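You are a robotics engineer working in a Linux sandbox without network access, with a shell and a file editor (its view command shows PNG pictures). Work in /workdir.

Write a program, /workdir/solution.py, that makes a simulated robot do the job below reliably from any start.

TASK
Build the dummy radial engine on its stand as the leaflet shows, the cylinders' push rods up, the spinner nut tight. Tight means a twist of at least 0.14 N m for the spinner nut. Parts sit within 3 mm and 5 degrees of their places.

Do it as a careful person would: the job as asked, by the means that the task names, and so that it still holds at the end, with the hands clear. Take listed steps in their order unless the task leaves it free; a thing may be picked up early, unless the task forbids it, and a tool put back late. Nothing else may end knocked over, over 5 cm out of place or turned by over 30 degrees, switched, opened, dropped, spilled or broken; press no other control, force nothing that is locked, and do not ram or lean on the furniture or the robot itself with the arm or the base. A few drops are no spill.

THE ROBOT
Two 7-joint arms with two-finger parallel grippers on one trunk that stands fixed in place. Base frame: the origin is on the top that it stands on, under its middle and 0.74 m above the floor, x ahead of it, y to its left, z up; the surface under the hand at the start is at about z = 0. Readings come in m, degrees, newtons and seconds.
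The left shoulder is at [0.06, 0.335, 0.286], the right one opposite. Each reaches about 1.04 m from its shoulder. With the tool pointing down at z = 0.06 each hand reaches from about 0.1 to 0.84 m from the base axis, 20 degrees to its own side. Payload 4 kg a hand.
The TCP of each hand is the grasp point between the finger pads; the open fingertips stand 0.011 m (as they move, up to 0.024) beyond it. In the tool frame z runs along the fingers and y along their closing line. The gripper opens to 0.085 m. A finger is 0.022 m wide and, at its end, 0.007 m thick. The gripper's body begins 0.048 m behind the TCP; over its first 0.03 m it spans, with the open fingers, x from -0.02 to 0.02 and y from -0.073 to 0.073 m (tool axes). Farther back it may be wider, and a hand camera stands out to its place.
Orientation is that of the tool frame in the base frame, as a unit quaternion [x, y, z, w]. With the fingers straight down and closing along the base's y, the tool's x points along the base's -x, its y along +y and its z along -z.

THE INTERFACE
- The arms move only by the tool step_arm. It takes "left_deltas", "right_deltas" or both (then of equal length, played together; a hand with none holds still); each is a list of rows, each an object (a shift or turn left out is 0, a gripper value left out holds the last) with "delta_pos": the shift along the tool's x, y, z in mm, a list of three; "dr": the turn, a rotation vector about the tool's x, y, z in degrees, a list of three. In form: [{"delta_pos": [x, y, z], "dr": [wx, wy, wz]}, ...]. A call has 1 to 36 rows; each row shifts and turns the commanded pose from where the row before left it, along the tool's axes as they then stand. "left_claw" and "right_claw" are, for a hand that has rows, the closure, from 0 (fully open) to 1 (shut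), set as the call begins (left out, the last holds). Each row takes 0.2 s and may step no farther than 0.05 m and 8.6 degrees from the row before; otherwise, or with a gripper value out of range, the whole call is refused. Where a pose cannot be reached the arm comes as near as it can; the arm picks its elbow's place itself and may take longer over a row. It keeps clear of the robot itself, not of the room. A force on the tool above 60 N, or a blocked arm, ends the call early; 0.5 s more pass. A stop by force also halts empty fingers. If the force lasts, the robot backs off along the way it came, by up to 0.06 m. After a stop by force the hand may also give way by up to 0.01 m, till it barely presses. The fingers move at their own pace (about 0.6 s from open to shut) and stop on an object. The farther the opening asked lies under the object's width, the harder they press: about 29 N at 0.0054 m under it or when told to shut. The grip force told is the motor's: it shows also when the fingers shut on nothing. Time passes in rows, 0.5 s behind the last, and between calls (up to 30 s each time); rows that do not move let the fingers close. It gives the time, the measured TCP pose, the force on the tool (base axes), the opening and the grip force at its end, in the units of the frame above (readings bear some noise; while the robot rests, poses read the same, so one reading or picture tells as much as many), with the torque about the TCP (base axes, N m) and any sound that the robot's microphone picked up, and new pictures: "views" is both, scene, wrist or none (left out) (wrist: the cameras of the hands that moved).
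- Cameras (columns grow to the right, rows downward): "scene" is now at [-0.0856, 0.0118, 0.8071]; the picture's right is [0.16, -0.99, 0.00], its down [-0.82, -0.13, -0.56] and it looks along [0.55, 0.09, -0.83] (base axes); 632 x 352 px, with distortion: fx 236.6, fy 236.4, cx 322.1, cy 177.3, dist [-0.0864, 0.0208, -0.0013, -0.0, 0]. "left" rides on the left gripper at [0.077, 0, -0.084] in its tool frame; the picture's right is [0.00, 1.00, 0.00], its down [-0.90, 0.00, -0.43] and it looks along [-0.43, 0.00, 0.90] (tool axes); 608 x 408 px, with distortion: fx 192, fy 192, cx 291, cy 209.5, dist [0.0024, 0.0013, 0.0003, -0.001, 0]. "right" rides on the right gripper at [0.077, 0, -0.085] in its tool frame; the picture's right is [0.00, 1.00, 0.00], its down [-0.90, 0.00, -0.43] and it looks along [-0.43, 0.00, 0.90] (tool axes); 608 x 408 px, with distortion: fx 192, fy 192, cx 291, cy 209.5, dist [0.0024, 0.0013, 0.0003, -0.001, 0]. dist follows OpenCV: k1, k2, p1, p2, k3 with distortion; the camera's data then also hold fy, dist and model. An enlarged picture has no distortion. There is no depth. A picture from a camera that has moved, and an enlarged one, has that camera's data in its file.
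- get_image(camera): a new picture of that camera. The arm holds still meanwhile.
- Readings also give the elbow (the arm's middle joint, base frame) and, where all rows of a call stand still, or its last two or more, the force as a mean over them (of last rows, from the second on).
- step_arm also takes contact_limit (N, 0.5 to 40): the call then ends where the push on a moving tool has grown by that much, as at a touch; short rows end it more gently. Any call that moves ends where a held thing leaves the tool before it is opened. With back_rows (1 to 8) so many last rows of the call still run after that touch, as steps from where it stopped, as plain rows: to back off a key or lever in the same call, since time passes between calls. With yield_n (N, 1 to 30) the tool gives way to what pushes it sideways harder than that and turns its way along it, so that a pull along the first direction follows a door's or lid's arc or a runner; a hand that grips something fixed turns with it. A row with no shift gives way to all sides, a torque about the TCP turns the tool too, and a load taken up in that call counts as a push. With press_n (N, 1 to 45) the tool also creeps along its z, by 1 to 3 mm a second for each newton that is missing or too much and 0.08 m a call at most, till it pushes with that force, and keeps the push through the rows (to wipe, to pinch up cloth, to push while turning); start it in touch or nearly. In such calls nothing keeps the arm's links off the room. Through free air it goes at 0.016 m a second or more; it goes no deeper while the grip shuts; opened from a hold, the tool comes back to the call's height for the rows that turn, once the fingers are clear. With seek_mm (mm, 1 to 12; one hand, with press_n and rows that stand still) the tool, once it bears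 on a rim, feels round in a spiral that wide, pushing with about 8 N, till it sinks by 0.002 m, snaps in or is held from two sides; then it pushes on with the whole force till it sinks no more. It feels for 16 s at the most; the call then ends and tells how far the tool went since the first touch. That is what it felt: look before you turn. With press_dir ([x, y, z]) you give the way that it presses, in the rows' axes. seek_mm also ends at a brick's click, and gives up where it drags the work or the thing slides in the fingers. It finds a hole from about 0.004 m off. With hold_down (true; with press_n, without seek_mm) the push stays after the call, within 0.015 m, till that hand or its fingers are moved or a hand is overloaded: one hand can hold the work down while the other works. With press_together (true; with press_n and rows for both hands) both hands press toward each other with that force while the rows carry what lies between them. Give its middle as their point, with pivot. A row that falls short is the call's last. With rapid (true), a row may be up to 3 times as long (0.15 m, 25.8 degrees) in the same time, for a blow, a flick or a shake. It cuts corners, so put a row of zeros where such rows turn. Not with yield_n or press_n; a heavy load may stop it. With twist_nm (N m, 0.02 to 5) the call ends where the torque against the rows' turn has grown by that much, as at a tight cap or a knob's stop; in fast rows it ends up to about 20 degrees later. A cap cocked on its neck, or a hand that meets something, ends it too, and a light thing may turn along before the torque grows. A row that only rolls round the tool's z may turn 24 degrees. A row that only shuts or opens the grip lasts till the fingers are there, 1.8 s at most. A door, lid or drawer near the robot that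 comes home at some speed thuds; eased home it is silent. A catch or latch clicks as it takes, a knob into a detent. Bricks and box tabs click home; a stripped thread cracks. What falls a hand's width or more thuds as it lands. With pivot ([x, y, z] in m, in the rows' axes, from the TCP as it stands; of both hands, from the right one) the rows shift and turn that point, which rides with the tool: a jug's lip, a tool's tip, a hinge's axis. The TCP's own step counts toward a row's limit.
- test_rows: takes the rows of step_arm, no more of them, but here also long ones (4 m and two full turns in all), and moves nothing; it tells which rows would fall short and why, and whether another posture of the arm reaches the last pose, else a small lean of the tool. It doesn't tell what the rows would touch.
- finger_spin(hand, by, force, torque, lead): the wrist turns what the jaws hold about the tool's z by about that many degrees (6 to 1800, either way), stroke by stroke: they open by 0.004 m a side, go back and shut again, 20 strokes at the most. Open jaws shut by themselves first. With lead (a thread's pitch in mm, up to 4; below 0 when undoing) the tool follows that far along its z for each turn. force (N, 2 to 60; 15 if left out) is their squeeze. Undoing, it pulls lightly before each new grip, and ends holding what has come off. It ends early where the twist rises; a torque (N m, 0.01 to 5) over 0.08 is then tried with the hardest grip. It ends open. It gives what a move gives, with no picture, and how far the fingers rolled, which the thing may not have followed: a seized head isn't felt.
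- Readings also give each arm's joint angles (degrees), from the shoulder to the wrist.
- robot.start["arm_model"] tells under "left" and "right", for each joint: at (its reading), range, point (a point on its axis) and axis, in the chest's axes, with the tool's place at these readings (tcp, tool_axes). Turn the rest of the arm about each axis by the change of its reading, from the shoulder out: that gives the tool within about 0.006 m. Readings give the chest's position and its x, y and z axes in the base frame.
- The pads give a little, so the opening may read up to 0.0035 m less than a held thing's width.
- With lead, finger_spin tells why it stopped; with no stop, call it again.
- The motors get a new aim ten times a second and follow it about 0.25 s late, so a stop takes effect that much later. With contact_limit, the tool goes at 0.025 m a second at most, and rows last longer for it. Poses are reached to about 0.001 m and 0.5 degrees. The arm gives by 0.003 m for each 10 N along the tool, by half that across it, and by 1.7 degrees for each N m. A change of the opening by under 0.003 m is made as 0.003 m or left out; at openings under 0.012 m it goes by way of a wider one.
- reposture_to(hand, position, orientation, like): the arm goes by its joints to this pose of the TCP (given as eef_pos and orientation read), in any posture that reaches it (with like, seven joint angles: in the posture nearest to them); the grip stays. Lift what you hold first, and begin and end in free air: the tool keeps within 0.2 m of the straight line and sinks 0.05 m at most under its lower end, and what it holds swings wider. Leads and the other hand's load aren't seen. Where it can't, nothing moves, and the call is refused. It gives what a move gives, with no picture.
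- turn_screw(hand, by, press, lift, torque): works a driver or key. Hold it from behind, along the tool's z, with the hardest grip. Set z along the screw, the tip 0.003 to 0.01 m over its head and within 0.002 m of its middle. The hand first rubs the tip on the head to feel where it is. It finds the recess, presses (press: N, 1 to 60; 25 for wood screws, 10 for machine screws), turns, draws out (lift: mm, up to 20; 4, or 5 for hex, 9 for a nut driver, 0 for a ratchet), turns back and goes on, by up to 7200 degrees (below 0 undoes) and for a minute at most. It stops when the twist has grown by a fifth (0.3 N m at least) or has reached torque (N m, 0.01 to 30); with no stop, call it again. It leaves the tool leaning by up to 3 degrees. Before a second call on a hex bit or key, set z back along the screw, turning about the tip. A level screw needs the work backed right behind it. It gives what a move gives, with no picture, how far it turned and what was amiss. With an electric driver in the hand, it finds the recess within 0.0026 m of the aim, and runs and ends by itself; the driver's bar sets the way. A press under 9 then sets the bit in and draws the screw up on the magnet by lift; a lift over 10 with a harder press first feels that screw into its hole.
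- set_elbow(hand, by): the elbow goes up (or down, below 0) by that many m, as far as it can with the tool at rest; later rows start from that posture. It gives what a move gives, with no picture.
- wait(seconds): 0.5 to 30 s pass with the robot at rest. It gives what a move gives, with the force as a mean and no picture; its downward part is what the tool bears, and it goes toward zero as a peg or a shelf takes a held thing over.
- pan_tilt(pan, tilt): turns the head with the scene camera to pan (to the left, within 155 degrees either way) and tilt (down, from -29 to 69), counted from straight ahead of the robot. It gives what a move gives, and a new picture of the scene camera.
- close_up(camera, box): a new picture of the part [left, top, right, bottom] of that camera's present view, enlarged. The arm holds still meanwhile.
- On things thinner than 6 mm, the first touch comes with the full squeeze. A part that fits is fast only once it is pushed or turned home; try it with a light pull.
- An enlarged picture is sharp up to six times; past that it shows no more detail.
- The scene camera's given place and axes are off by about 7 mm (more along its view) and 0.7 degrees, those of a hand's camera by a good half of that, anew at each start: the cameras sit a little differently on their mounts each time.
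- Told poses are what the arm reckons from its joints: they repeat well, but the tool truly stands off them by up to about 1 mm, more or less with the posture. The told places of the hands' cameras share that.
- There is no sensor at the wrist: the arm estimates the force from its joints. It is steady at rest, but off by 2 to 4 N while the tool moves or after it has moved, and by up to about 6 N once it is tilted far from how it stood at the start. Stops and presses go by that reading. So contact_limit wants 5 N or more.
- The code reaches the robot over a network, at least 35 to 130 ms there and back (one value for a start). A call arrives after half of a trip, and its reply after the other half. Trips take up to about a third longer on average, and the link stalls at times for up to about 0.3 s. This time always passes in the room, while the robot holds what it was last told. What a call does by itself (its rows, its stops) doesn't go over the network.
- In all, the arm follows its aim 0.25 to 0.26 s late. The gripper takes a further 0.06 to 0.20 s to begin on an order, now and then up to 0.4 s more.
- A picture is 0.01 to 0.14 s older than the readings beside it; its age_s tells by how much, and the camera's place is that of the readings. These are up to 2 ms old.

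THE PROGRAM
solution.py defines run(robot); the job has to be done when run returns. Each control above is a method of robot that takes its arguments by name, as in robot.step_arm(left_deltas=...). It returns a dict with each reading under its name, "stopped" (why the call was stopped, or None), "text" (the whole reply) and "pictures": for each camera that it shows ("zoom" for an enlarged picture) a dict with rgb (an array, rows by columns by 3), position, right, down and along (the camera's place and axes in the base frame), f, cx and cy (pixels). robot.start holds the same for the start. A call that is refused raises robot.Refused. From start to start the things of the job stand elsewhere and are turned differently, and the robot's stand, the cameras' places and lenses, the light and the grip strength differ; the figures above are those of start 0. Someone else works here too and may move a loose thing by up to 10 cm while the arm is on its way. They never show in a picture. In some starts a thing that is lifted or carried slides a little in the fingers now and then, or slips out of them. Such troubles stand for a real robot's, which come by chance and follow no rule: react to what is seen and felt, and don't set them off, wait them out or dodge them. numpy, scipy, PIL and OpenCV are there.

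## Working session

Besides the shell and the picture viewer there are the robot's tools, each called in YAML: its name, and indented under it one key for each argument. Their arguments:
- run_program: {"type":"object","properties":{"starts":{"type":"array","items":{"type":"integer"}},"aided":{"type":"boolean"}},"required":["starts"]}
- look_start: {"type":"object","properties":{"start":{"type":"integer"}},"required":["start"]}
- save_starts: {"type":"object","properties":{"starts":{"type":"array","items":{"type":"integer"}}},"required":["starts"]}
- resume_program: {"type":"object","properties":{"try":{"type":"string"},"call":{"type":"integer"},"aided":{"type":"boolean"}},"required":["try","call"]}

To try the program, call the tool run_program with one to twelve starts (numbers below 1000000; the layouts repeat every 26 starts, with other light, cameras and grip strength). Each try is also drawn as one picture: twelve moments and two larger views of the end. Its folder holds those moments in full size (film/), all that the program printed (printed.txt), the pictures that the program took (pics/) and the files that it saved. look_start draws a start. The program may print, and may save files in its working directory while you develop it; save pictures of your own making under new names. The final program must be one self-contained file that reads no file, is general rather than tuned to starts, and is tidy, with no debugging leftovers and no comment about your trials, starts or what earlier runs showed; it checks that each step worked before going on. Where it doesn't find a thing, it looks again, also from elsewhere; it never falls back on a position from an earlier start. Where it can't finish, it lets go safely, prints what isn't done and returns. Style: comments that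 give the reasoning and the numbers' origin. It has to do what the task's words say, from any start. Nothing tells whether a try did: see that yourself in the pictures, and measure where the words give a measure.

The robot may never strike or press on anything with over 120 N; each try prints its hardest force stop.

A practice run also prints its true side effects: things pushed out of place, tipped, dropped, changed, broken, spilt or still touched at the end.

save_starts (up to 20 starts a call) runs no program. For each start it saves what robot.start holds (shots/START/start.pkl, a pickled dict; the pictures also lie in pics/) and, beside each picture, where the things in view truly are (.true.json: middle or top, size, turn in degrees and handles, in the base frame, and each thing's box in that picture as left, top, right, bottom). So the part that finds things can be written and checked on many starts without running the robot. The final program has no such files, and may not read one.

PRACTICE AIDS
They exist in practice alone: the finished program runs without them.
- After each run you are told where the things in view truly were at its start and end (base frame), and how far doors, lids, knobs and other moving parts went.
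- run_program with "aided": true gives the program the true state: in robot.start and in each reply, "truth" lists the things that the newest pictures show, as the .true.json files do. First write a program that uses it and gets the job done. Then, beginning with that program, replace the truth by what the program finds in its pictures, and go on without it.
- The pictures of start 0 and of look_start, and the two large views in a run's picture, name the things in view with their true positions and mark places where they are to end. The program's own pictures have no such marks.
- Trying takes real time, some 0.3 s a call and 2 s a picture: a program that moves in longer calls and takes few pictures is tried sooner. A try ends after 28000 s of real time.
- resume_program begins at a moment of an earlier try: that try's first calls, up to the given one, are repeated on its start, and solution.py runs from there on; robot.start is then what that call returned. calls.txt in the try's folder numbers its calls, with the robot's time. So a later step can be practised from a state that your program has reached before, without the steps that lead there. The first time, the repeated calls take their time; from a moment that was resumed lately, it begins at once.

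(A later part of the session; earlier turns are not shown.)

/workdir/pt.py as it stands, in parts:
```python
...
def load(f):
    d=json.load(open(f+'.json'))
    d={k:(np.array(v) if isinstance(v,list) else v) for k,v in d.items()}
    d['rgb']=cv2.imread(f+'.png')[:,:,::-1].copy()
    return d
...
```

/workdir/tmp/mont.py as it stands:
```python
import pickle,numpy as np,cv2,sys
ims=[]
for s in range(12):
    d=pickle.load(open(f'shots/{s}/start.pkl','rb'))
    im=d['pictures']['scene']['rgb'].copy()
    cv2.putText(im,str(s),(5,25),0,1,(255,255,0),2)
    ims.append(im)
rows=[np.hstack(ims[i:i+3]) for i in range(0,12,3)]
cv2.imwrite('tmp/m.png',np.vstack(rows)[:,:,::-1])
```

View /workdir/tmp/m.png

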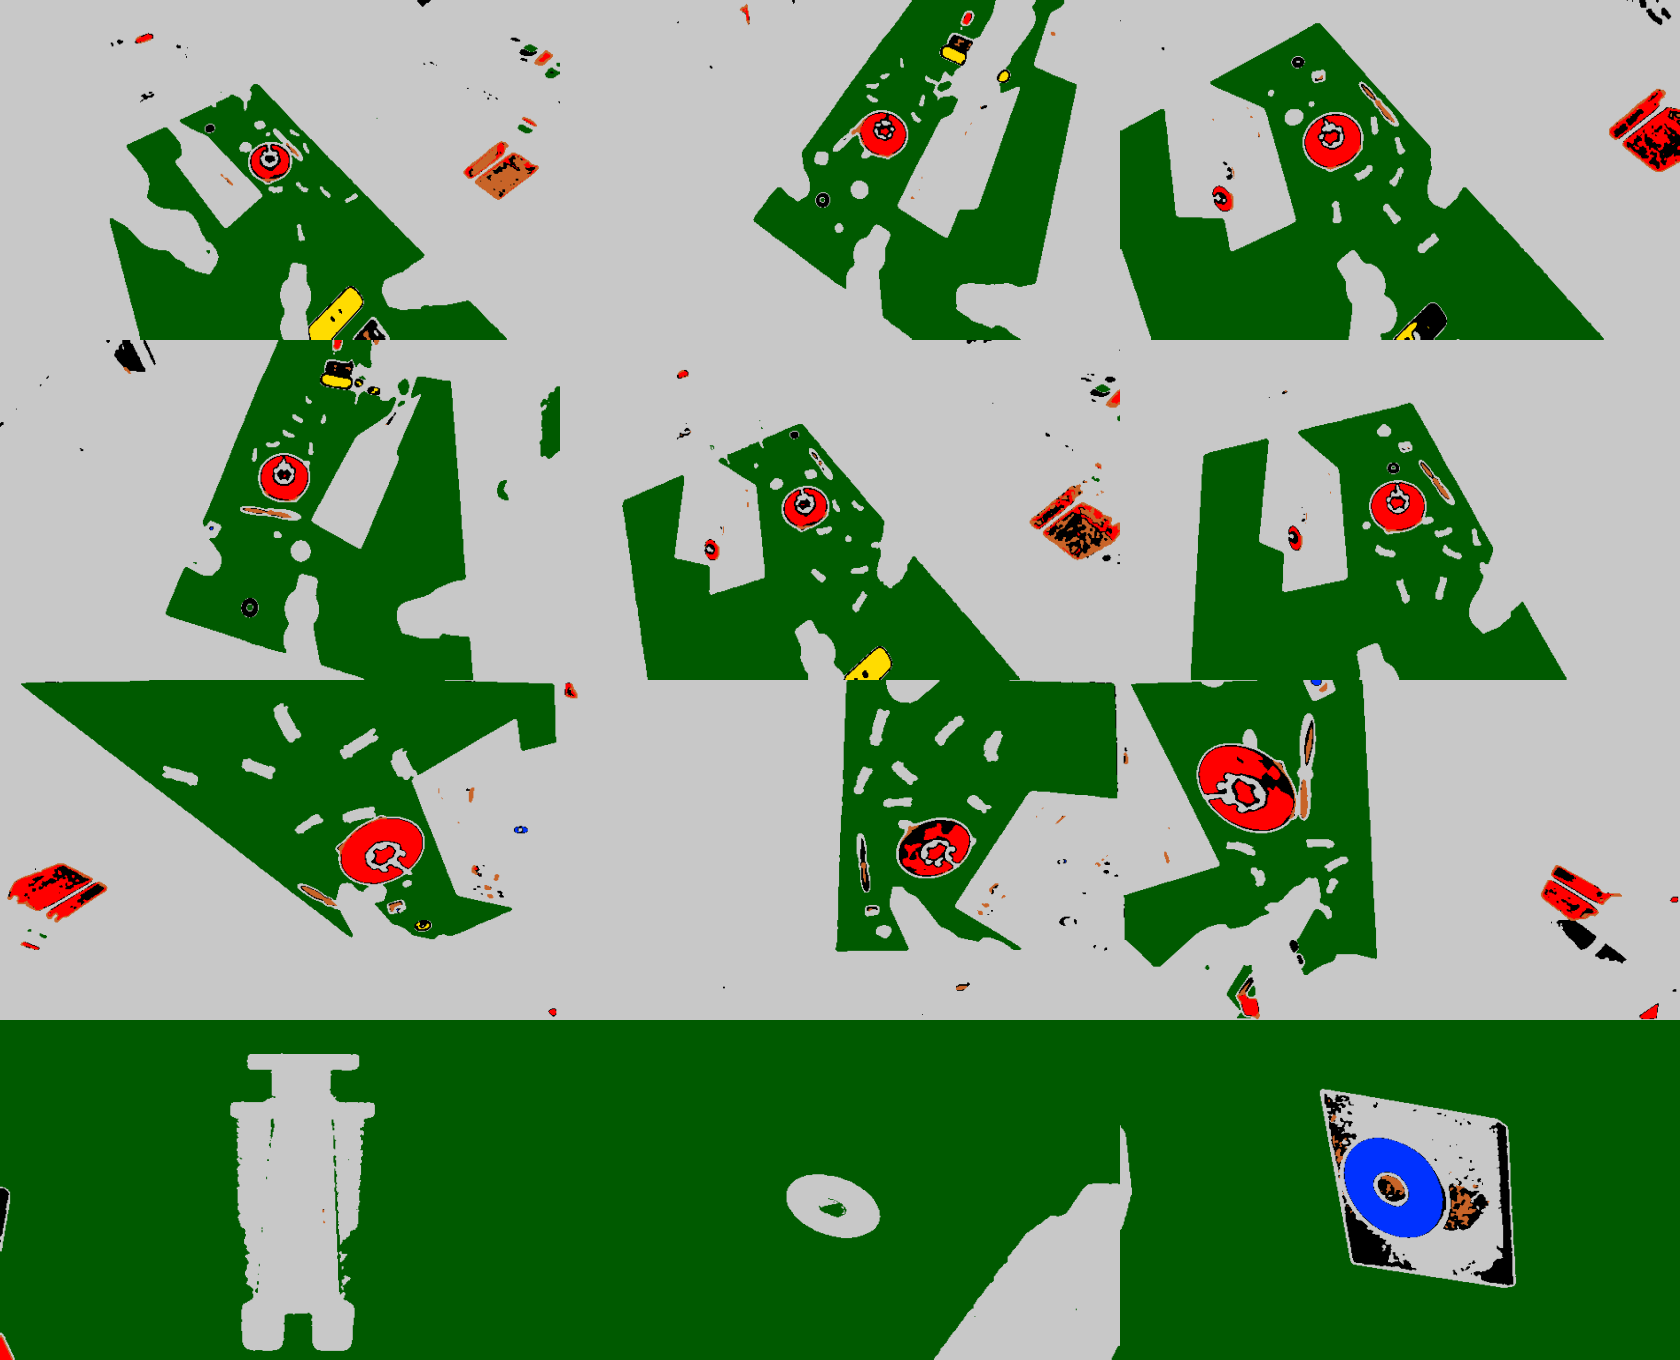

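```bash
cd /workdir; ls; cat build.sh; wc -l src/*; cat src/a_head.py src/b_shapes.py
```

```text
build.sh
dims.py
kin.py
lib0.py
mont.py
ov.py
pics
pt.py
runs
shapes0.py
shots
sol.py
solution.py
src
start0
tmp
vis0.py
#!/bin/bash
# usage: build.sh [devhook.py]
cat src/*.py > solution.py
[ -n "$1" ] && cat "$1" >> solution.py
cat src/*.py > sol.py
   78 src/a_head.py
  179 src/b_shapes.py
  206 src/c_view.py
  463 total
"""Build the dummy radial engine on its stand.

The leaflet's order: seven cylinders into the crankcase's slots (push rods up), then the cover,
the ignition ring, the drive hub, the propeller, the washer and the spinner nut.

The head camera finds the stand, the table, the leaflet and the wall behind it. A hand camera is
calibrated on the stand, and every part is found, measured in the fingers and checked in its place
by fitting a model of its edges to close-ups. Long moves are planned in joint space, since the
robot keeps clear of itself but not of the room.

Lengths are in m and poses are 4 x 4 matrices in the base frame, unless a comment says otherwise.
"""
from functools import cached_property

import cv2
import numpy as np
from numpy.linalg import inv, norm
from scipy.optimize import least_squares
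from scipy.spatial import ConvexHull
from scipy.spatial.transform import Rotation

MM = 1e-3
DEG = np.pi / 180
UP = np.array([0.0, 0.0, 1.0])


class Setback(Exception):
    """A step did not work; it may be tried again."""


# ---------------------------------------------------------------- poses

def frame(position=(0, 0, 0), rotation=np.eye(3)):
    pose = np.eye(4)
    pose[:3, :3], pose[:3, 3] = rotation, position
    return pose


def shift(x=0.0, y=0.0, z=0.0):
    return frame((x, y, z))


def about(axis, degrees):
    return frame(rotation=Rotation.from_euler(axis, degrees, degrees=True).as_matrix())


def nudge(step):
    """The pose of a shift (first three numbers) and a rotation vector (last three)."""
    return frame(step[:3], Rotation.from_rotvec(step[3:]).as_matrix())


def step_of(pose):
    """The inverse of nudge."""
    return np.r_[pose[:3, 3], Rotation.from_matrix(pose[:3, :3]).as_rotvec()]


def apply(pose, points):
    return np.asarray(points) @ pose[:3, :3].T + pose[:3, 3]


def heading(vector):
    return np.degrees(np.arctan2(vector[1], vector[0]))


def angle_between(a, b):
    return np.degrees(np.arctan2(norm(np.cross(a, b)), a @ b))


def off_segment(points, a, b):
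    """Distance of points from the segment a-b; all three broadcast."""
    along = b - a
    share = ((points - a) * along).sum(-1) / np.maximum((along * along).sum(-1), 1e-12)
    return norm(points - a - np.clip(share, 0, 1)[..., None] * along, axis=-1)


FINGERS_DOWN = about('x', 180)      # the tool's z down, its x (the camera's side) along x
ON_ITS_SIDE = about('y', 90)        # lays a z axis along x


# ---------------------------------------------------------------- models of the things
# All sizes are in mm and were measured by triangulation from close-ups of the kit.

def box(xs, ys, zs):
    return np.array([[x, y, z] for x in xs for y in ys for z in zs]) * MM


def lathe(*profile, sides=40):
    """Corners of a body of revolution about z, from (radius, height) pairs."""
    a = np.arange(sides) * 2 * np.pi / sides
    return np.vstack([np.column_stack([r * np.cos(a), r * np.sin(a), np.full(sides, z)])
                      for r, z in profile]) * MM


def rounded_box(xs, ys, zs, radius):
    ball = lathe(*[(radius * np.cos(a), radius * np.sin(a)) for a in np.linspace(-90, 90, 9) * DEG],
                 sides=16)
    core = box(*[(low + radius, high - radius) for low, high in (xs, ys, zs)])
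    return (core[:, None] + ball).reshape(-1, 3)


class Shape:
    """Convex solids and the edges that a camera can see on them.

    rims are further circles about z as (radius, height, +1 or -1 for the side they face): the
    mouths of holes and seams, which convex solids cannot have.
    """

    def __init__(self, solids, rims=(), spacing=1.5 * MM):
        hulls = [ConvexHull(corners) for corners in solids]
        self.solids = [hull.points[hull.vertices] for hull in hulls]
        self.planes = [np.unique(hull.equations.round(6), axis=0) for hull in hulls]
        rows = [self._edges_of(k, hull, spacing) for k, hull in enumerate(hulls)]
        for radius, height, side in rims:
            rim = lathe((radius, height), sides=max(24, int(2 * np.pi * radius * MM / spacing)))
            tangent = np.cross(UP, rim) / (radius * MM)
            rows.append(np.hstack([rim, tangent, np.tile(side * UP, (len(rim), 1)), 0 * rim]))
        self.points, self.tangents, self.face_a, self.face_b = np.split(np.vstack(rows), 4, axis=1)
        corners = np.vstack(self.solids)
        self.middle = (corners.min(0) + corners.max(0)) / 2
        self.radius = norm(corners - self.middle, axis=1).max()

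    def _edges_of(self, index, hull, spacing):
        """Rows of (point, tangent, normals of both faces) along one solid's exposed edges."""
        rows, normals = [], hull.equations[:, :3]
        for i, (triangle, neighbours) in enumerate(zip(hull.simplices, hull.neighbors)):
            for corner, j in enumerate(neighbours):
                if i < j and normals[i] @ normals[j] < 0.9999:
                    a, b = hull.points[np.delete(triangle, corner)]
                    count = max(1, round(norm(b - a) / spacing))
                    rest = np.r_[(b - a) / norm(b - a), normals[i], normals[j]]
                    rows += [np.r_[a + (b - a) * (k + 0.5) / count, rest] for k in range(count)]
        rows = np.array(rows)
        for k, planes in enumerate(self.planes):
            if k != index:
                rows = rows[(rows[:, :3] @ planes[:, :3].T + planes[:, 3]).max(1) > 0.02 * MM]
        return rows

    def hides(self, eye, points):
        """Which points this shape hides from the eye (both in the shape's frame)."""
        rays = points - eye
        end = 1 - 0.3 * MM / norm(rays, axis=1)
        hidden = np.zeros(len(points), bool)
        for planes in self.planes:
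            rate = rays @ planes[:, :3].T + 1e-12
            at = -(planes[:, :3] @ eye + planes[:, 3] + 0.03 * MM) / rate
            enter, leave = np.where(rate < 0, at, 0).max(1), np.where(rate > 0, at, 1).min(1)
            hidden |= enter < np.minimum(leave, end)
        return hidden

    def edges_seen(self, eye):
        """Points and tangents of the outline and of the creases (over 30 degrees) in sight."""
        front_a = ((eye - self.points) * self.face_a).sum(1) > 0
        front_b = ((eye - self.points) * self.face_b).sum(1) > 0
        crease = (self.face_a * self.face_b).sum(1) < 0.85
        index = np.flatnonzero((front_a != front_b) | (front_a & crease))
        index = index[~self.hides(eye, self.points[index])]
        return self.points[index], self.tangents[index]


def stand_shape():
    """Origin on the shaft's axis at the red plate's top, x through the middle of a slot.

    The crankcase is a heptagonal wall from 30 to 35 mm out and 24.5 mm high. Its slots are
    14.7 mm wide, chamfered at the mouth, and end 6 mm over the plate.
    """
    mitre = np.tan(np.pi / 7)
    solids = [lathe((92, -4), (92, 0), sides=96), lathe((4, 0), (4, 91.8), (3, 96), sides=24)]
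    for k in range(7):
        for side in (1, -1):
            post = [[r, side * t, z] for r in (30, 35.1) for t, z in
                    ((7.35, 0), (7.35, 23.15), (8.7, 24.5), (r * mitre, 24.5), (r * mitre, 0))]
            solids.append(apply(about('z', k * 360 / 7), np.array(post) * MM))
        solids.append(apply(about('z', k * 360 / 7), box((30, 35.1), (-7.35, 7.35), (0, 6))))
    return Shape(solids, spacing=2.5 * MM)


def cylinder_shape():
    """Origin in the neck between the two flanges, x toward the head, the push rods on top."""
    rod = apply(ON_ITS_SIDE, lathe((1, 0), sides=12))
    solids = [box((-5.55, -3.15), (-9.9, 9.9), (-9.7, 9.7)),
              box((3.2, 5.75), (-12.85, 12.85), (-12.7, 12.7)),
              apply(ON_ITS_SIDE, lathe((7, -3.15), (7, 3.2), sides=24)),
              apply(ON_ITS_SIDE, lathe((12.6, 5.75), (12.6, 46.5), sides=24))]
    for side in (1, -1):
        solids.append(rounded_box((44.75, 57.65), (2.8, 11.15), (5.4, 18.1), 2.5) * [1, side, 1])
        ends = np.array([[8.7, side * 4.2, 14.2], [44.75, side * 6.6, 15.3]]) * MM
        solids.append(np.vstack([rod + end for end in ends]))
    return Shape(solids)


def disc(radius, height, chamfer):
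    return lathe((radius - chamfer, 0), (radius, chamfer), (radius, height - chamfer),
                 (radius - chamfer, height))


def disc_shape(radius, height, chamfer, bore=4.2):
    return Shape([disc(radius, height, chamfer)], [(bore, height, 1), (bore, 0, -1)])


def cover_shape():
    return Shape([lathe((34.5, 0), (34.5, 4), sides=64), lathe((28.4, 4), (24, 14)),
                  lathe((15, 14), (15, 28.8), (13.8, 30))], [(4.2, 30, 1), (4.2, 0, -1)])


def propeller_shape():
    """The hub, and the blades along x as flat outlines at half its height."""
    outline = ((12, 5.5), (45, 11.5), (65, 12), (90, 9), (108, 5), (114, 1))
    blade = np.array([[r, side * half, z] for r, half in outline
                      for side in (1, -1) for z in (5.9, 6.1)]) * MM
    return Shape([disc(12, 12, 0.4), blade, blade * [-1, 1, 1]], [(4.2, 12, 1), (4.2, 0, -1)])


def nut_shape():
    """A fluted collar 15 mm high under a dome."""
    profile = ((13, 0), (13, 15), (12.4, 19.5), (10.4, 25), (7.6, 29), (4, 31.8), (1, 33))
    return Shape([lathe(*profile, sides=32)], [(4.2, 0, -1), (13.1, 15, 1), (13.1, 15, -1)])


class Kind:
    """One kind of part.

    rests: the poses in which it can lie on the table, the usual ones first; usual: how many.
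    width: what the fingers span; hold: where their tips go (x and z in the part's frame).
    turns: the headings, in the part's frame, that the hand may have when it is fitted.
    """

    def __init__(self, name, shape, colour, rests, width, hold, turns=range(0, 360, 20), usual=1):
        self.name, self.shape, self.colour, self.rests = name, shape, colour, rests
        self.width, self.hold, self.turns, self.usual = width * MM, np.array(hold) * MM, turns, usual
        self.round = len(turns) > 2


def resting(height, rotation=np.eye(4)):
    return shift(z=height * MM) @ rotation


FLAT = resting(0)
CYLINDER = Kind('cylinder', cylinder_shape(), 'grey', width=26, hold=(24, -8), turns=[0], rests=[
    resting(13), resting(13, about('x', 90)), resting(13, about('x', -90)),
    resting(12.5, about('x', 180) @ about('y', 6)), resting(5.5, about('y', -90))])
COVER = Kind('cover', cover_shape(), 'grey', [FLAT, resting(30, about('x', 180))], 30, (0, 17))
RING = Kind('ignition ring', disc_shape(23, 10, 2, bore=16.5), 'gold', [FLAT], 46, (0, 1.8))
HUB = Kind('drive hub', disc_shape(13, 12, 0.4), 'grey', [FLAT, resting(13, ON_ITS_SIDE)], 26, (0, 2.5))
PROPELLER = Kind('propeller', propeller_shape(), 'wood', [FLAT], 24, (0, 2.5), turns=[0, 180])
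WASHER = Kind('washer', disc_shape(12, 4, 0.4), 'blue', [resting(14), FLAT], 24, (0, -1), usual=2)
NUT = Kind('spinner nut', nut_shape(), 'grey', [resting(13, ON_ITS_SIDE), FLAT], 26, (0, 3), usual=2)
KINDS = (CYLINDER, COVER, RING, HUB, PROPELLER, WASHER, NUT)

STAND = stand_shape()
PLATE_HEIGHT, PLATE_RADIUS = 43 * MM, 92 * MM
WALL_TOP, SHAFT_TOP = 24.5 * MM, 96 * MM

# The leaflet is an A3 board that leans back; its origin is the middle of its lower edge and it
# faces +y. With its prop it fills a wedge 193 mm deep.
LEAFLET_BOARD = np.array([[x, y, z] for x in (-210, 210) for y, z in ((0, 3), (-134, 265))]) * MM
LEAFLET = Shape([np.vstack([LEAFLET_BOARD, box((-210, 210), (0, -193), (0,))])], spacing=10 * MM)
```

```bash
cd /workdir; cat src/c_view.py; cat kin.py; cat lib0.py; cat mont.py
```

```text
# ---------------------------------------------------------------- pictures

TABLE_TINT = np.array([-0.29, -0.22])       # the green top's log(R/G), log(B/G) in white light


class View:
    """One picture, free of distortion, with its camera's pose (x right, y down, z along)."""

    def __init__(self, picture, correction=np.eye(4)):
        self.rgb, self.f = np.ascontiguousarray(picture['rgb']), picture['f']
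        self.centre = np.array([picture['cx'], picture['cy']])
        if picture.get('dist') is not None:
            lens = np.array([[self.f, 0, self.centre[0]], [0, self.f, self.centre[1]], [0, 0, 1]])
            self.rgb = cv2.undistort(self.rgb, lens, np.asarray(picture['dist'], float))
        axes = np.column_stack([picture['right'], picture['down'], picture['along']])
        self.told = frame(picture['position'], Rotation.from_matrix(axes).as_matrix())
        self.pose = self.told @ correction
        self.size = np.array(self.rgb.shape[1::-1])
        self.screens = []           # (shape, pose) of things that may stand in front of others

    @property
    def eye(self):
        return self.pose[:3, 3]

    def project(self, points):
        local = apply(inv(self.pose), points)
        return local[..., :2] / np.maximum(local[..., 2:], 0.01) * self.f + self.centre

    def on_level(self, pixels, height):
        """Where the pixels' rays meet a level plane."""
        flat = (np.asarray(pixels, float) - self.centre) / self.f
        rays = np.concatenate([flat, np.ones_like(flat[..., :1])], -1) @ self.pose[:3, :3].T
        return self.eye + rays * (height - self.eye[2]) / np.minimum(rays[..., 2:], -1e-3)

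    def scale(self, point):
        """Pixels per m at a point."""
        return self.f / max(apply(inv(self.pose), point)[2], 0.01)

    def shows(self, points, margin=0):
        pixels = self.project(points)
        return ((pixels >= margin) & (pixels <= self.size - 1 - margin)).all(-1)

    def sample(self, image, points):
        """An image's values where points appear; 0 outside the picture."""
        u, v = np.moveaxis(np.clip(self.project(points).round(), 0, self.size - 1).astype(int), -1, 0)
        return image[v, u] * self.shows(points)

    def blank(self):
        return np.zeros(self.rgb.shape[:2], np.uint8)

    def silhouette(self, shape, pose):
        mask = self.blank()
        for solid in shape.solids:
            pixels = np.clip(self.project(apply(pose, solid)), -4000, 4000).round().astype(np.int32)
            cv2.fillConvexPoly(mask, cv2.convexHull(pixels), 1)
        return mask

    def balls(self, centres, radii):
        """The mask of spheres, each drawn as the hull of points on it."""
        mask, ball = self.blank(), lathe((0, -1), (0.7, -0.7), (1, 0), (0.7, 0.7), (0, 1), sides=12) / MM
        for centre, radius in zip(centres, radii):
            if apply(inv(self.pose), centre)[2] > radius + 0.01:
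                pixels = np.clip(self.project(centre + radius * ball), -4000, 4000)
                cv2.fillConvexPoly(mask, cv2.convexHull(pixels.astype(np.int32)), 1)
        return mask

    # ---- colours

    @cached_property
    def colours(self):
        """Masks by colour. Tints are taken against the table's, which cancels the light's cast."""
        logs = np.log(cv2.GaussianBlur(self.rgb.astype(np.float32), (0, 0), 1.2) + 4)
        tint = logs[..., ::2] - logs[..., 1:2]
        table_tint = TABLE_TINT
        for spread in (0.2, 0.12, 0.08):
            near = norm(tint - table_tint, axis=2) < spread
            if near.mean() > 0.03:
                table_tint = np.median(tint[near], axis=0)
        red, blue = np.moveaxis(tint - table_tint + TABLE_TINT, 2, 0)
        table = norm(tint - table_tint, axis=2) < 0.15
        if table.any():                     # shadows keep 0.35 of the table's light, fins less
            light = logs[..., 1] - np.median(logs[..., 1][table])
            table &= (light > np.log(0.35)) & (light < np.log(2))
        return {'table': table,
                'grey': ~table & (np.abs(red) < 0.3) & (blue > -0.4) & (blue < 0.3),
                'gold': (blue < -0.75) & (blue < -0.55 - 0.75 * red),
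                'wood': (red > 0.2) & (blue < -0.2) & (blue < 0.05 - 0.55 * red) & (blue > -0.55 - 0.75 * red),
                'blue': (blue > 0.35) & (red < -0.3),
                'red': (red > 0.5) & (blue > -0.35)}

    # ---- edges

    @cached_property
    def soft(self):
        """Smoothed, with the darks lifted so that edges in shadow count as well."""
        return cv2.GaussianBlur(np.sqrt(self.rgb.astype(np.float32) * 255), (0, 0), 1.0)

    def expected_edges(self, shape, pose):
        """A shape's visible edge points, their pixels and the edges' normals in the picture."""
        points, tangents = shape.edges_seen(apply(inv(pose), self.eye))
        for screen, where in self.screens:
            free = ~screen.hides(apply(inv(where), self.eye), apply(inv(where) @ pose, points))
            points, tangents = points[free], tangents[free]
        pixels = self.project(apply(pose, points))
        along = self.project(apply(pose, points + 0.1 * MM * tangents)) - pixels
        return points, pixels, along[:, ::-1] * [-1, 1] / (norm(along, axis=1)[:, None] + 1e-12)

    def nearest_edges(self, pixels, normals, reach):
        """How far along each normal the likeliest edge lies (pixels; nan where there is none)."""
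        steps = np.arange(-reach - 1, reach + 1.01, 0.5)
        line = pixels[:, None] + normals[:, None] * steps[:, None]
        aside = normals[:, None, ::-1] * [1, -1]
        profile = sum(cv2.remap(self.soft, (line + k * aside).astype(np.float32), None, cv2.INTER_LINEAR,
                                borderMode=cv2.BORDER_REPLICATE) for k in (-2, 0, 2)) / 3
        slope = norm(profile[:, 2:] - profile[:, :-2], axis=2)
        before, here, after, steps = slope[:, :-2], slope[:, 1:-1], slope[:, 2:], steps[2:-2]
        peaks = (here >= before) & (here > after) & (here > 2)      # grain stays under 2 levels a pixel
        merit = peaks * np.sqrt(here) * np.exp(-(steps / reach) ** 2)
        best = np.arange(len(merit)), merit.argmax(1)
        fine = 0.25 * (before - after)[best] / np.minimum((before - 2 * here + after)[best], -1e-6)
        return np.where(merit[best] > 0, steps[best[1]] + fine, np.nan)

    def refine(self, shape, pose, leeway, reaches=(6, 4, 3, 3)):
        """Pull a shape's pose onto the picture's edges; also gives the share of edges that agree.

        leeway: how far it may be off along the base's x, y, z (mm) and about them (degrees).
        """
        leeway = np.maximum(leeway, 1e-4) * np.repeat([MM, DEG], 3)
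        pivot = frame(apply(pose, shape.middle))
        local, step, share = inv(pivot) @ pose, np.zeros(6), 0.0
        for reach in reaches:
            points, pixels, normals = self.expected_edges(shape, pivot @ nudge(step) @ local)
            inside = ((pixels > 2) & (pixels < self.size - 3)).all(1)
            if inside.sum() < 20:
                return pose, 0.0
            points, pixels, normals = apply(local, points[inside]), pixels[inside], normals[inside]
            gap = np.nan_to_num(self.nearest_edges(pixels, normals, reach), nan=1e3)
            slopes = np.column_stack([
                ((self.project(apply(pivot @ nudge(step + 1e-6 * unit), points)) - pixels) * normals).sum(1)
                for unit in np.eye(6)]) / 1e-6
            change = np.zeros(6)
            for _ in range(4):      # neighbouring points err alike, so each counts for a ninth
                weights = 1 / (1 + ((gap - slopes @ change) / max(1, reach / 3)) ** 2) ** 2 / 9
                change = np.linalg.solve(slopes.T @ (slopes * weights[:, None]) + np.diag(leeway ** -2),
                                         slopes.T @ (weights * gap) - step / leeway ** 2)
            step += change
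            share = np.mean(np.abs(gap - slopes @ change) < 1.5)
        return pivot @ nudge(step) @ local, share

    def shrunk(self, factor):
        small = View.__new__(View)
        small.rgb = cv2.resize(self.rgb, None, fx=factor, fy=factor, interpolation=cv2.INTER_AREA)
        small.f, small.centre = self.f * factor, (self.centre + 0.5) * factor - 0.5
        small.pose, small.screens, small.size = self.pose, self.screens, np.array(small.rgb.shape[1::-1])
        return small

    @cached_property
    def edge_maps(self):
        """For eight directions of the normal: how well each pixel passes for such an edge."""
        dx, dy = (cv2.Sobel(self.soft, cv2.CV_32F, k, 1 - k) / 8 for k in (1, 0))
        whole = (dx ** 2 + dy ** 2).sum(2) + 1e-6
        maps = []
        for a in np.arange(8) * np.pi / 8:
            across = ((dx * np.cos(a) + dy * np.sin(a)) ** 2).sum(2)
            maps.append((across / whole) ** 2 * np.sqrt(whole) / (np.sqrt(whole) + 6))
        return np.array(maps, np.float32)

    def search(self, shape, poses, reach, mask=None, keep=3):
        """Slide each pose level by up to reach; the best few as (merit, pose), best first.

        The merit is the edges' mean response and, with a mask, how much more of the silhouette
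        it fills than of a band around it.
        """
        middle = apply(poses[0], shape.middle)
        factor = min(1.0, 1 / (0.7 * MM * self.scale(middle)))       # 0.7 mm a pixel is enough here
        small = self.shrunk(factor) if factor < 1 else self
        span = int(reach * small.scale(middle)) + 2
        band = max(2, int(3 * MM * small.scale(middle)))
        maps = np.pad(small.edge_maps, ((0, 0), (span, span), (span, span)))
        windows = np.lib.stride_tricks.sliding_window_view(maps, (2 * span + 1,) * 2, axis=(1, 2))
        if mask is not None:
            mask = np.pad(cv2.resize(mask.astype(np.float32), tuple(small.size), interpolation=cv2.INTER_AREA), span)
        found = []
        for pose in poses:
            _, pixels, normals = small.expected_edges(shape, pose)
            inside = ((pixels >= 0) & (pixels <= small.size - 1)).all(1)
            if inside.sum() < 20:
                continue
            some = np.flatnonzero(inside)[::max(1, inside.sum() // 150)]
            u, v = pixels[some].round().astype(int).T
            bins = np.round(np.arctan2(normals[some, 1], normals[some, 0]) * 8 / np.pi).astype(int) % 8
            merit = windows[bins, v, u].mean(0)
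            if mask is not None:
                body = small.silhouette(shape, pose)
                grown = cv2.dilate(body, np.ones((2 * band + 1,) * 2, np.uint8))
                x, y, w, h = cv2.boundingRect(grown)
                weights = body / body.sum() - (grown - body) / max(1, (grown - body).sum())
                merit = merit + cv2.matchTemplate(mask[y:y + h + 2 * span, x:x + w + 2 * span],
                                                  weights[y:y + h, x:x + w].astype(np.float32), cv2.TM_CCORR)
            row, column = np.unravel_index(merit.argmax(), merit.shape)
            middle = apply(pose, shape.middle)
            moved = small.on_level(small.project(middle) + [column - span, row - span], middle[2])
            found.append((float(merit.max()), frame(moved - middle) @ pose))
        return sorted(found, key=lambda item: -item[0])[:keep]

import numpy as np
from scipy.spatial.transform import Rotation as Rot
def turn(axis, angle):
    """Rotation matrices about a unit axis for an array of angles (radians)."""
    k = np.array([[0, -axis[2], axis[1]], [axis[2], 0, -axis[0]], [-axis[1], axis[0], 0]])
    a = np.asarray(angle, float)[..., None, None]
    return np.eye(3) + np.sin(a) * k + (1 - np.cos(a)) * (k @ k)
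class Chain:
    def __init__(self, model, chest):
        self.axis = np.array(model['axis']) / np.linalg.norm(model['axis'], axis=1)[:, None]
        self.point = np.array(model['point']) + chest
        self.tcp = np.array(model['tcp']) + chest
        self.tool = Rot.from_matrix(np.array(model['tool_axes']).T).as_matrix()
        self.at = np.radians(model['at'])
        self.low, self.high = np.radians(model['range']).T
        p, R, self.point, self.axis = (v[0] for v in self.forward(np.zeros((1, 7))))
        self.tcp, self.tool, self.at = p, R, np.zeros(7)
    def forward(self, q):
        R, t = np.tile(np.eye(3), (len(q), 1, 1)), np.zeros((len(q), 3))
        points, axes = [], []
        for i in range(7):
            points.append(R @ self.point[i] + t)
            axes.append(R @ self.axis[i])
            R = R @ turn(self.axis[i], q[:, i] - self.at[i])
            t = points[-1] - R @ self.point[i]
        return R @ self.tcp + t, R @ self.tool, np.stack(points, 1), np.stack(axes, 1)
    def settle(self, q, p, R, rounds=6, W=np.ones(7)):
        q = np.array(q, float)
        for _ in range(rounds):
            pos, rot, points, axes = self.forward(q)
            miss = np.hstack([p - pos, Rot.from_matrix(R @ rot.transpose(0, 2, 1)).as_rotvec()])
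            J = np.concatenate([np.cross(axes, pos[:, None] - points), axes], 2)
            JW = J*W[:,None]
            q += (JW @ np.linalg.solve(J.transpose(0, 2, 1) @ JW + 1e-5 * np.eye(6), miss[..., None]))[..., 0]
        return q, np.abs(miss).max(1)
import numpy as np, cv2
from scipy.spatial.transform import Rotation as Rot
def pose(r,h):
    return np.array(r[h+'_eef_pos'],float), Rot.from_quat(r[h+'_orientation']).as_matrix()
def down(yaw):
    # tool z down; tool x points along heading yaw (deg)
    a=np.radians(yaw); x=np.array([np.cos(a),np.sin(a),0]); z=np.array([0,0,-1.]); return np.column_stack([x,np.cross(z,x),z])
def rows(p0,R0,p1,R1,step=0.04,ang=8):
    rv=Rot.from_matrix(R0.T@R1).as_rotvec()
    n=max(1,int(np.ceil(max(np.linalg.norm(p1-p0)/step,np.degrees(np.linalg.norm(rv))/ang))))
    out=[];R=R0
    for i in range(n):
        out.append({'delta_pos':(R.T@(p1-p0)/n*1000).tolist(),'dr':np.degrees(rv/n).tolist()})
        R=R@Rot.from_rotvec(rv/n).as_matrix()
    return out
class A:
    def __init__(s,robot): s.r=robot; s.s=robot.start
    def go(s,h,p,R,**k):
        p0,R0=pose(s.s,h); rr=rows(p0,R0,np.array(p,float),R)
        for i in range(0,len(rr),36):
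            s.s=s.r.step_arm(**{h+'_deltas':rr[i:i+36]},**k)
        print('go',np.round(p,4),s.s[h+'_eef_pos'],s.s['stopped'],s.s[h+'_joint angles'])
        return s.s
def proj(pic,P):
    d=np.array(P,float)-pic['position']; z=d@pic['along']
    return np.array([pic['cx']+pic['f']*(d@pic['right'])/z,pic['cy']+pic['f']*(d@pic['down'])/z]),z
CAM=np.array([0.077,0,-0.084])
def cam_pose(campos,yaw,pitch):
    # pitch 0 = camera axis straight down
    R=down(yaw)@Rot.from_euler('y',25.5-pitch,degrees=True).as_matrix()
    return np.array(campos)-R@CAM,R
def zoom_at(robot,h,pic,P,size):
    uv,z=proj(pic,P); w=size/z*pic['f']/2; hh=w*408/608
    return robot.close_up(camera=h,box=[int(uv[0]-w),int(uv[1]-hh),int(uv[0]+w),int(uv[1]+hh)])
import pickle
def campic(s,h):
    p,R=pose(s,h)
    return dict(position=p+R@CAM,right=R@[0,1,0],down=R@[-.9026,0,-.4305],along=R@[-.4305,0,.9026],f=192,cx=291,cy=209.5)
LOG=[]
def snap(a,h,P,size,tag):
    pic=zoom_at(a.r,h,campic(a.s,h),P,size)['pictures']['zoom']
    LOG.append(dict(tag=tag,pic=pic,s={k:v for k,v in a.s.items() if k not in('pictures','text')}))
    return pic
def dump(): pickle.dump(LOG,open('log.pkl','wb'))
def aim(P,dist,yaw,tilt,off=17):
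    # target seen 'off' deg from tool axis at distance dist
    R=down(yaw)@Rot.from_euler('y',-tilt,degrees=True).as_matrix()
    d=np.array([-np.sin(np.radians(off)),0,np.cos(np.radians(off))])*dist
    return np.array(P)-R@(CAM+d),R
import cv2,numpy as np,sys,glob
def mont(files,cols=3,out='tmp/m.png',flip=False,size=(608,408)):
    L=[]
    for f in files:
        im=cv2.imread(f) if isinstance(f,str) else f
        im=cv2.resize(im,size,interpolation=cv2.INTER_AREA)
        if flip: im=im[::-1,::-1].copy()
        if isinstance(f,str): cv2.putText(im,f.split('/')[-1][:-4],(3,14),0,.5,(0,255,255),1)
        L.append(im)
    while len(L)%cols: L.append(L[0]*0)
    cv2.imwrite(out,np.vstack([np.hstack(L[i:i+cols]) for i in range(0,len(L),cols)]))
if __name__=='__main__':
    mont(sys.argv[2:],int(sys.argv[1]))
```

View /workdir/start0/pics/000_scene.png

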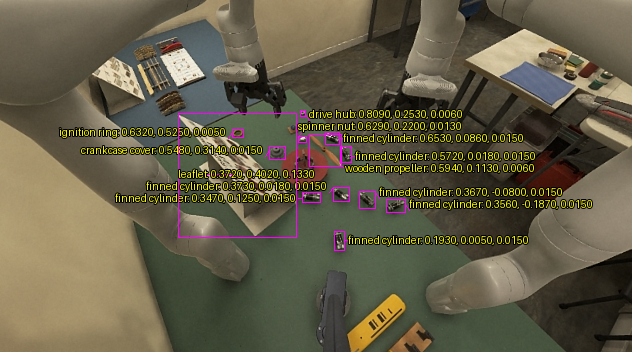

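```bash
cd /workdir; ls shots/1 shots/1/pics; python3 -c "
import json
d=json.load(open('shots/1/pics/000_scene.true.json')) if False else None
import glob
f=sorted(glob.glob('shots/1/pics/*scene*.true.json'))[0]
print(open(f).read()[:1800])
"; ls runs; ls runs/008_start1; ls runs/008_start1/pics | head -20
```

```text
shots/1:
pics
start.pkl

shots/1/pics:
000_left.json
000_left.png
000_left.true.json
000_right.json
000_right.png
000_right.true.json
000_scene.json
000_scene.png
000_scene.true.json
{"time_s": 0.0, "things": [{"name": "finned cylinder", "centre": [0.883, 0.304, 0.015], "size": [0.063, 0.026, 0.031], "yaw": 37.0, "tilt": 0, "foot_top_z": [0.0, 0.031], "box": [372, 59, 382, 77]}, {"name": "finned cylinder", "centre": [0.575, 0.292, 0.015], "size": [0.063, 0.026, 0.031], "yaw": -74.0, "tilt": 0, "foot_top_z": [0.0, 0.031], "box": [336, 117, 357, 128]}, {"name": "finned cylinder", "centre": [0.698, 0.323, 0.015], "size": [0.063, 0.026, 0.031], "yaw": -54.0, "tilt": 0, "foot_top_z": [0.0, 0.031], "box": [343, 90, 362, 103]}, {"name": "finned cylinder", "centre": [0.77, 0.402, 0.015], "size": [0.063, 0.026, 0.031], "yaw": 164.0, "tilt": 0, "foot_top_z": [0.0, 0.031], "box": [334, 71, 349, 84]}, {"name": "finned cylinder", "centre": [0.577, 0.134, 0.015], "size": [0.063, 0.026, 0.031], "yaw": -45.0, "tilt": 0, "foot_top_z": [0.0, 0.031], "box": [381, 131, 403, 146]}, {"name": "finned cylinder", "centre": [0.68, 0.118, 0.015], "size": [0.063, 0.026, 0.031], "yaw": -22.0, "tilt": 0, "foot_top_z": [0.0, 0.031], "box": [397, 110, 416, 128]}, {"name": "finned cylinder", "centre": [0.822, 0.203, 0.015], "size": [0.063, 0.026, 0.031], "yaw": -54.0, "tilt": 0, "foot_top_z": [0.0, 0.031], "box": [386, 79, 407, 92]}, {"name": "crankcase cover", "centre": [0.281, 0.233, 0.015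], "size": [0.069, 0.069, 0.03], "yaw": -178.0, "tilt": 0, "foot_top_z": [0.0, 0.03], "box": [310, 191, 335, 213]}, {"name": "ignition ring", "centre": [0.306, 0.113, 0.005], "size": [0.046, 0.046, 0.01], "yaw": -147.0, "tilt": 0, "foot_top_z": [0.0, 0.01], "box": [356, 203, 373, 219]}, {"name": "drive hub", "centre": [0.117, 0.148, 0.006], "size": [0.026, 0.026, 0.012], "yaw": 49.0, "tilt": 0, "foot_top_z": [0.0, 0.012], "box": [318, 259, 327, 270]}, {"name": "wooden propeller", "centre": [0.37
002_start1
004_start1
005_start1
006_start1
007_start1
008_start1
009_start1
calls.txt
film
film.png
log.pkl
pics
printed.txt
solution.py
000_left.json
000_left.png
000_right.json
000_right.png
000_scene.json
000_scene.png
002_zoom.json
002_zoom.png
004_zoom.json
004_zoom.png
007_zoom.json
007_zoom.png
009_zoom.json
009_zoom.png
011_zoom.json
011_zoom.png
014_zoom.json
014_zoom.png
016_zoom.json
016_zoom.png
```

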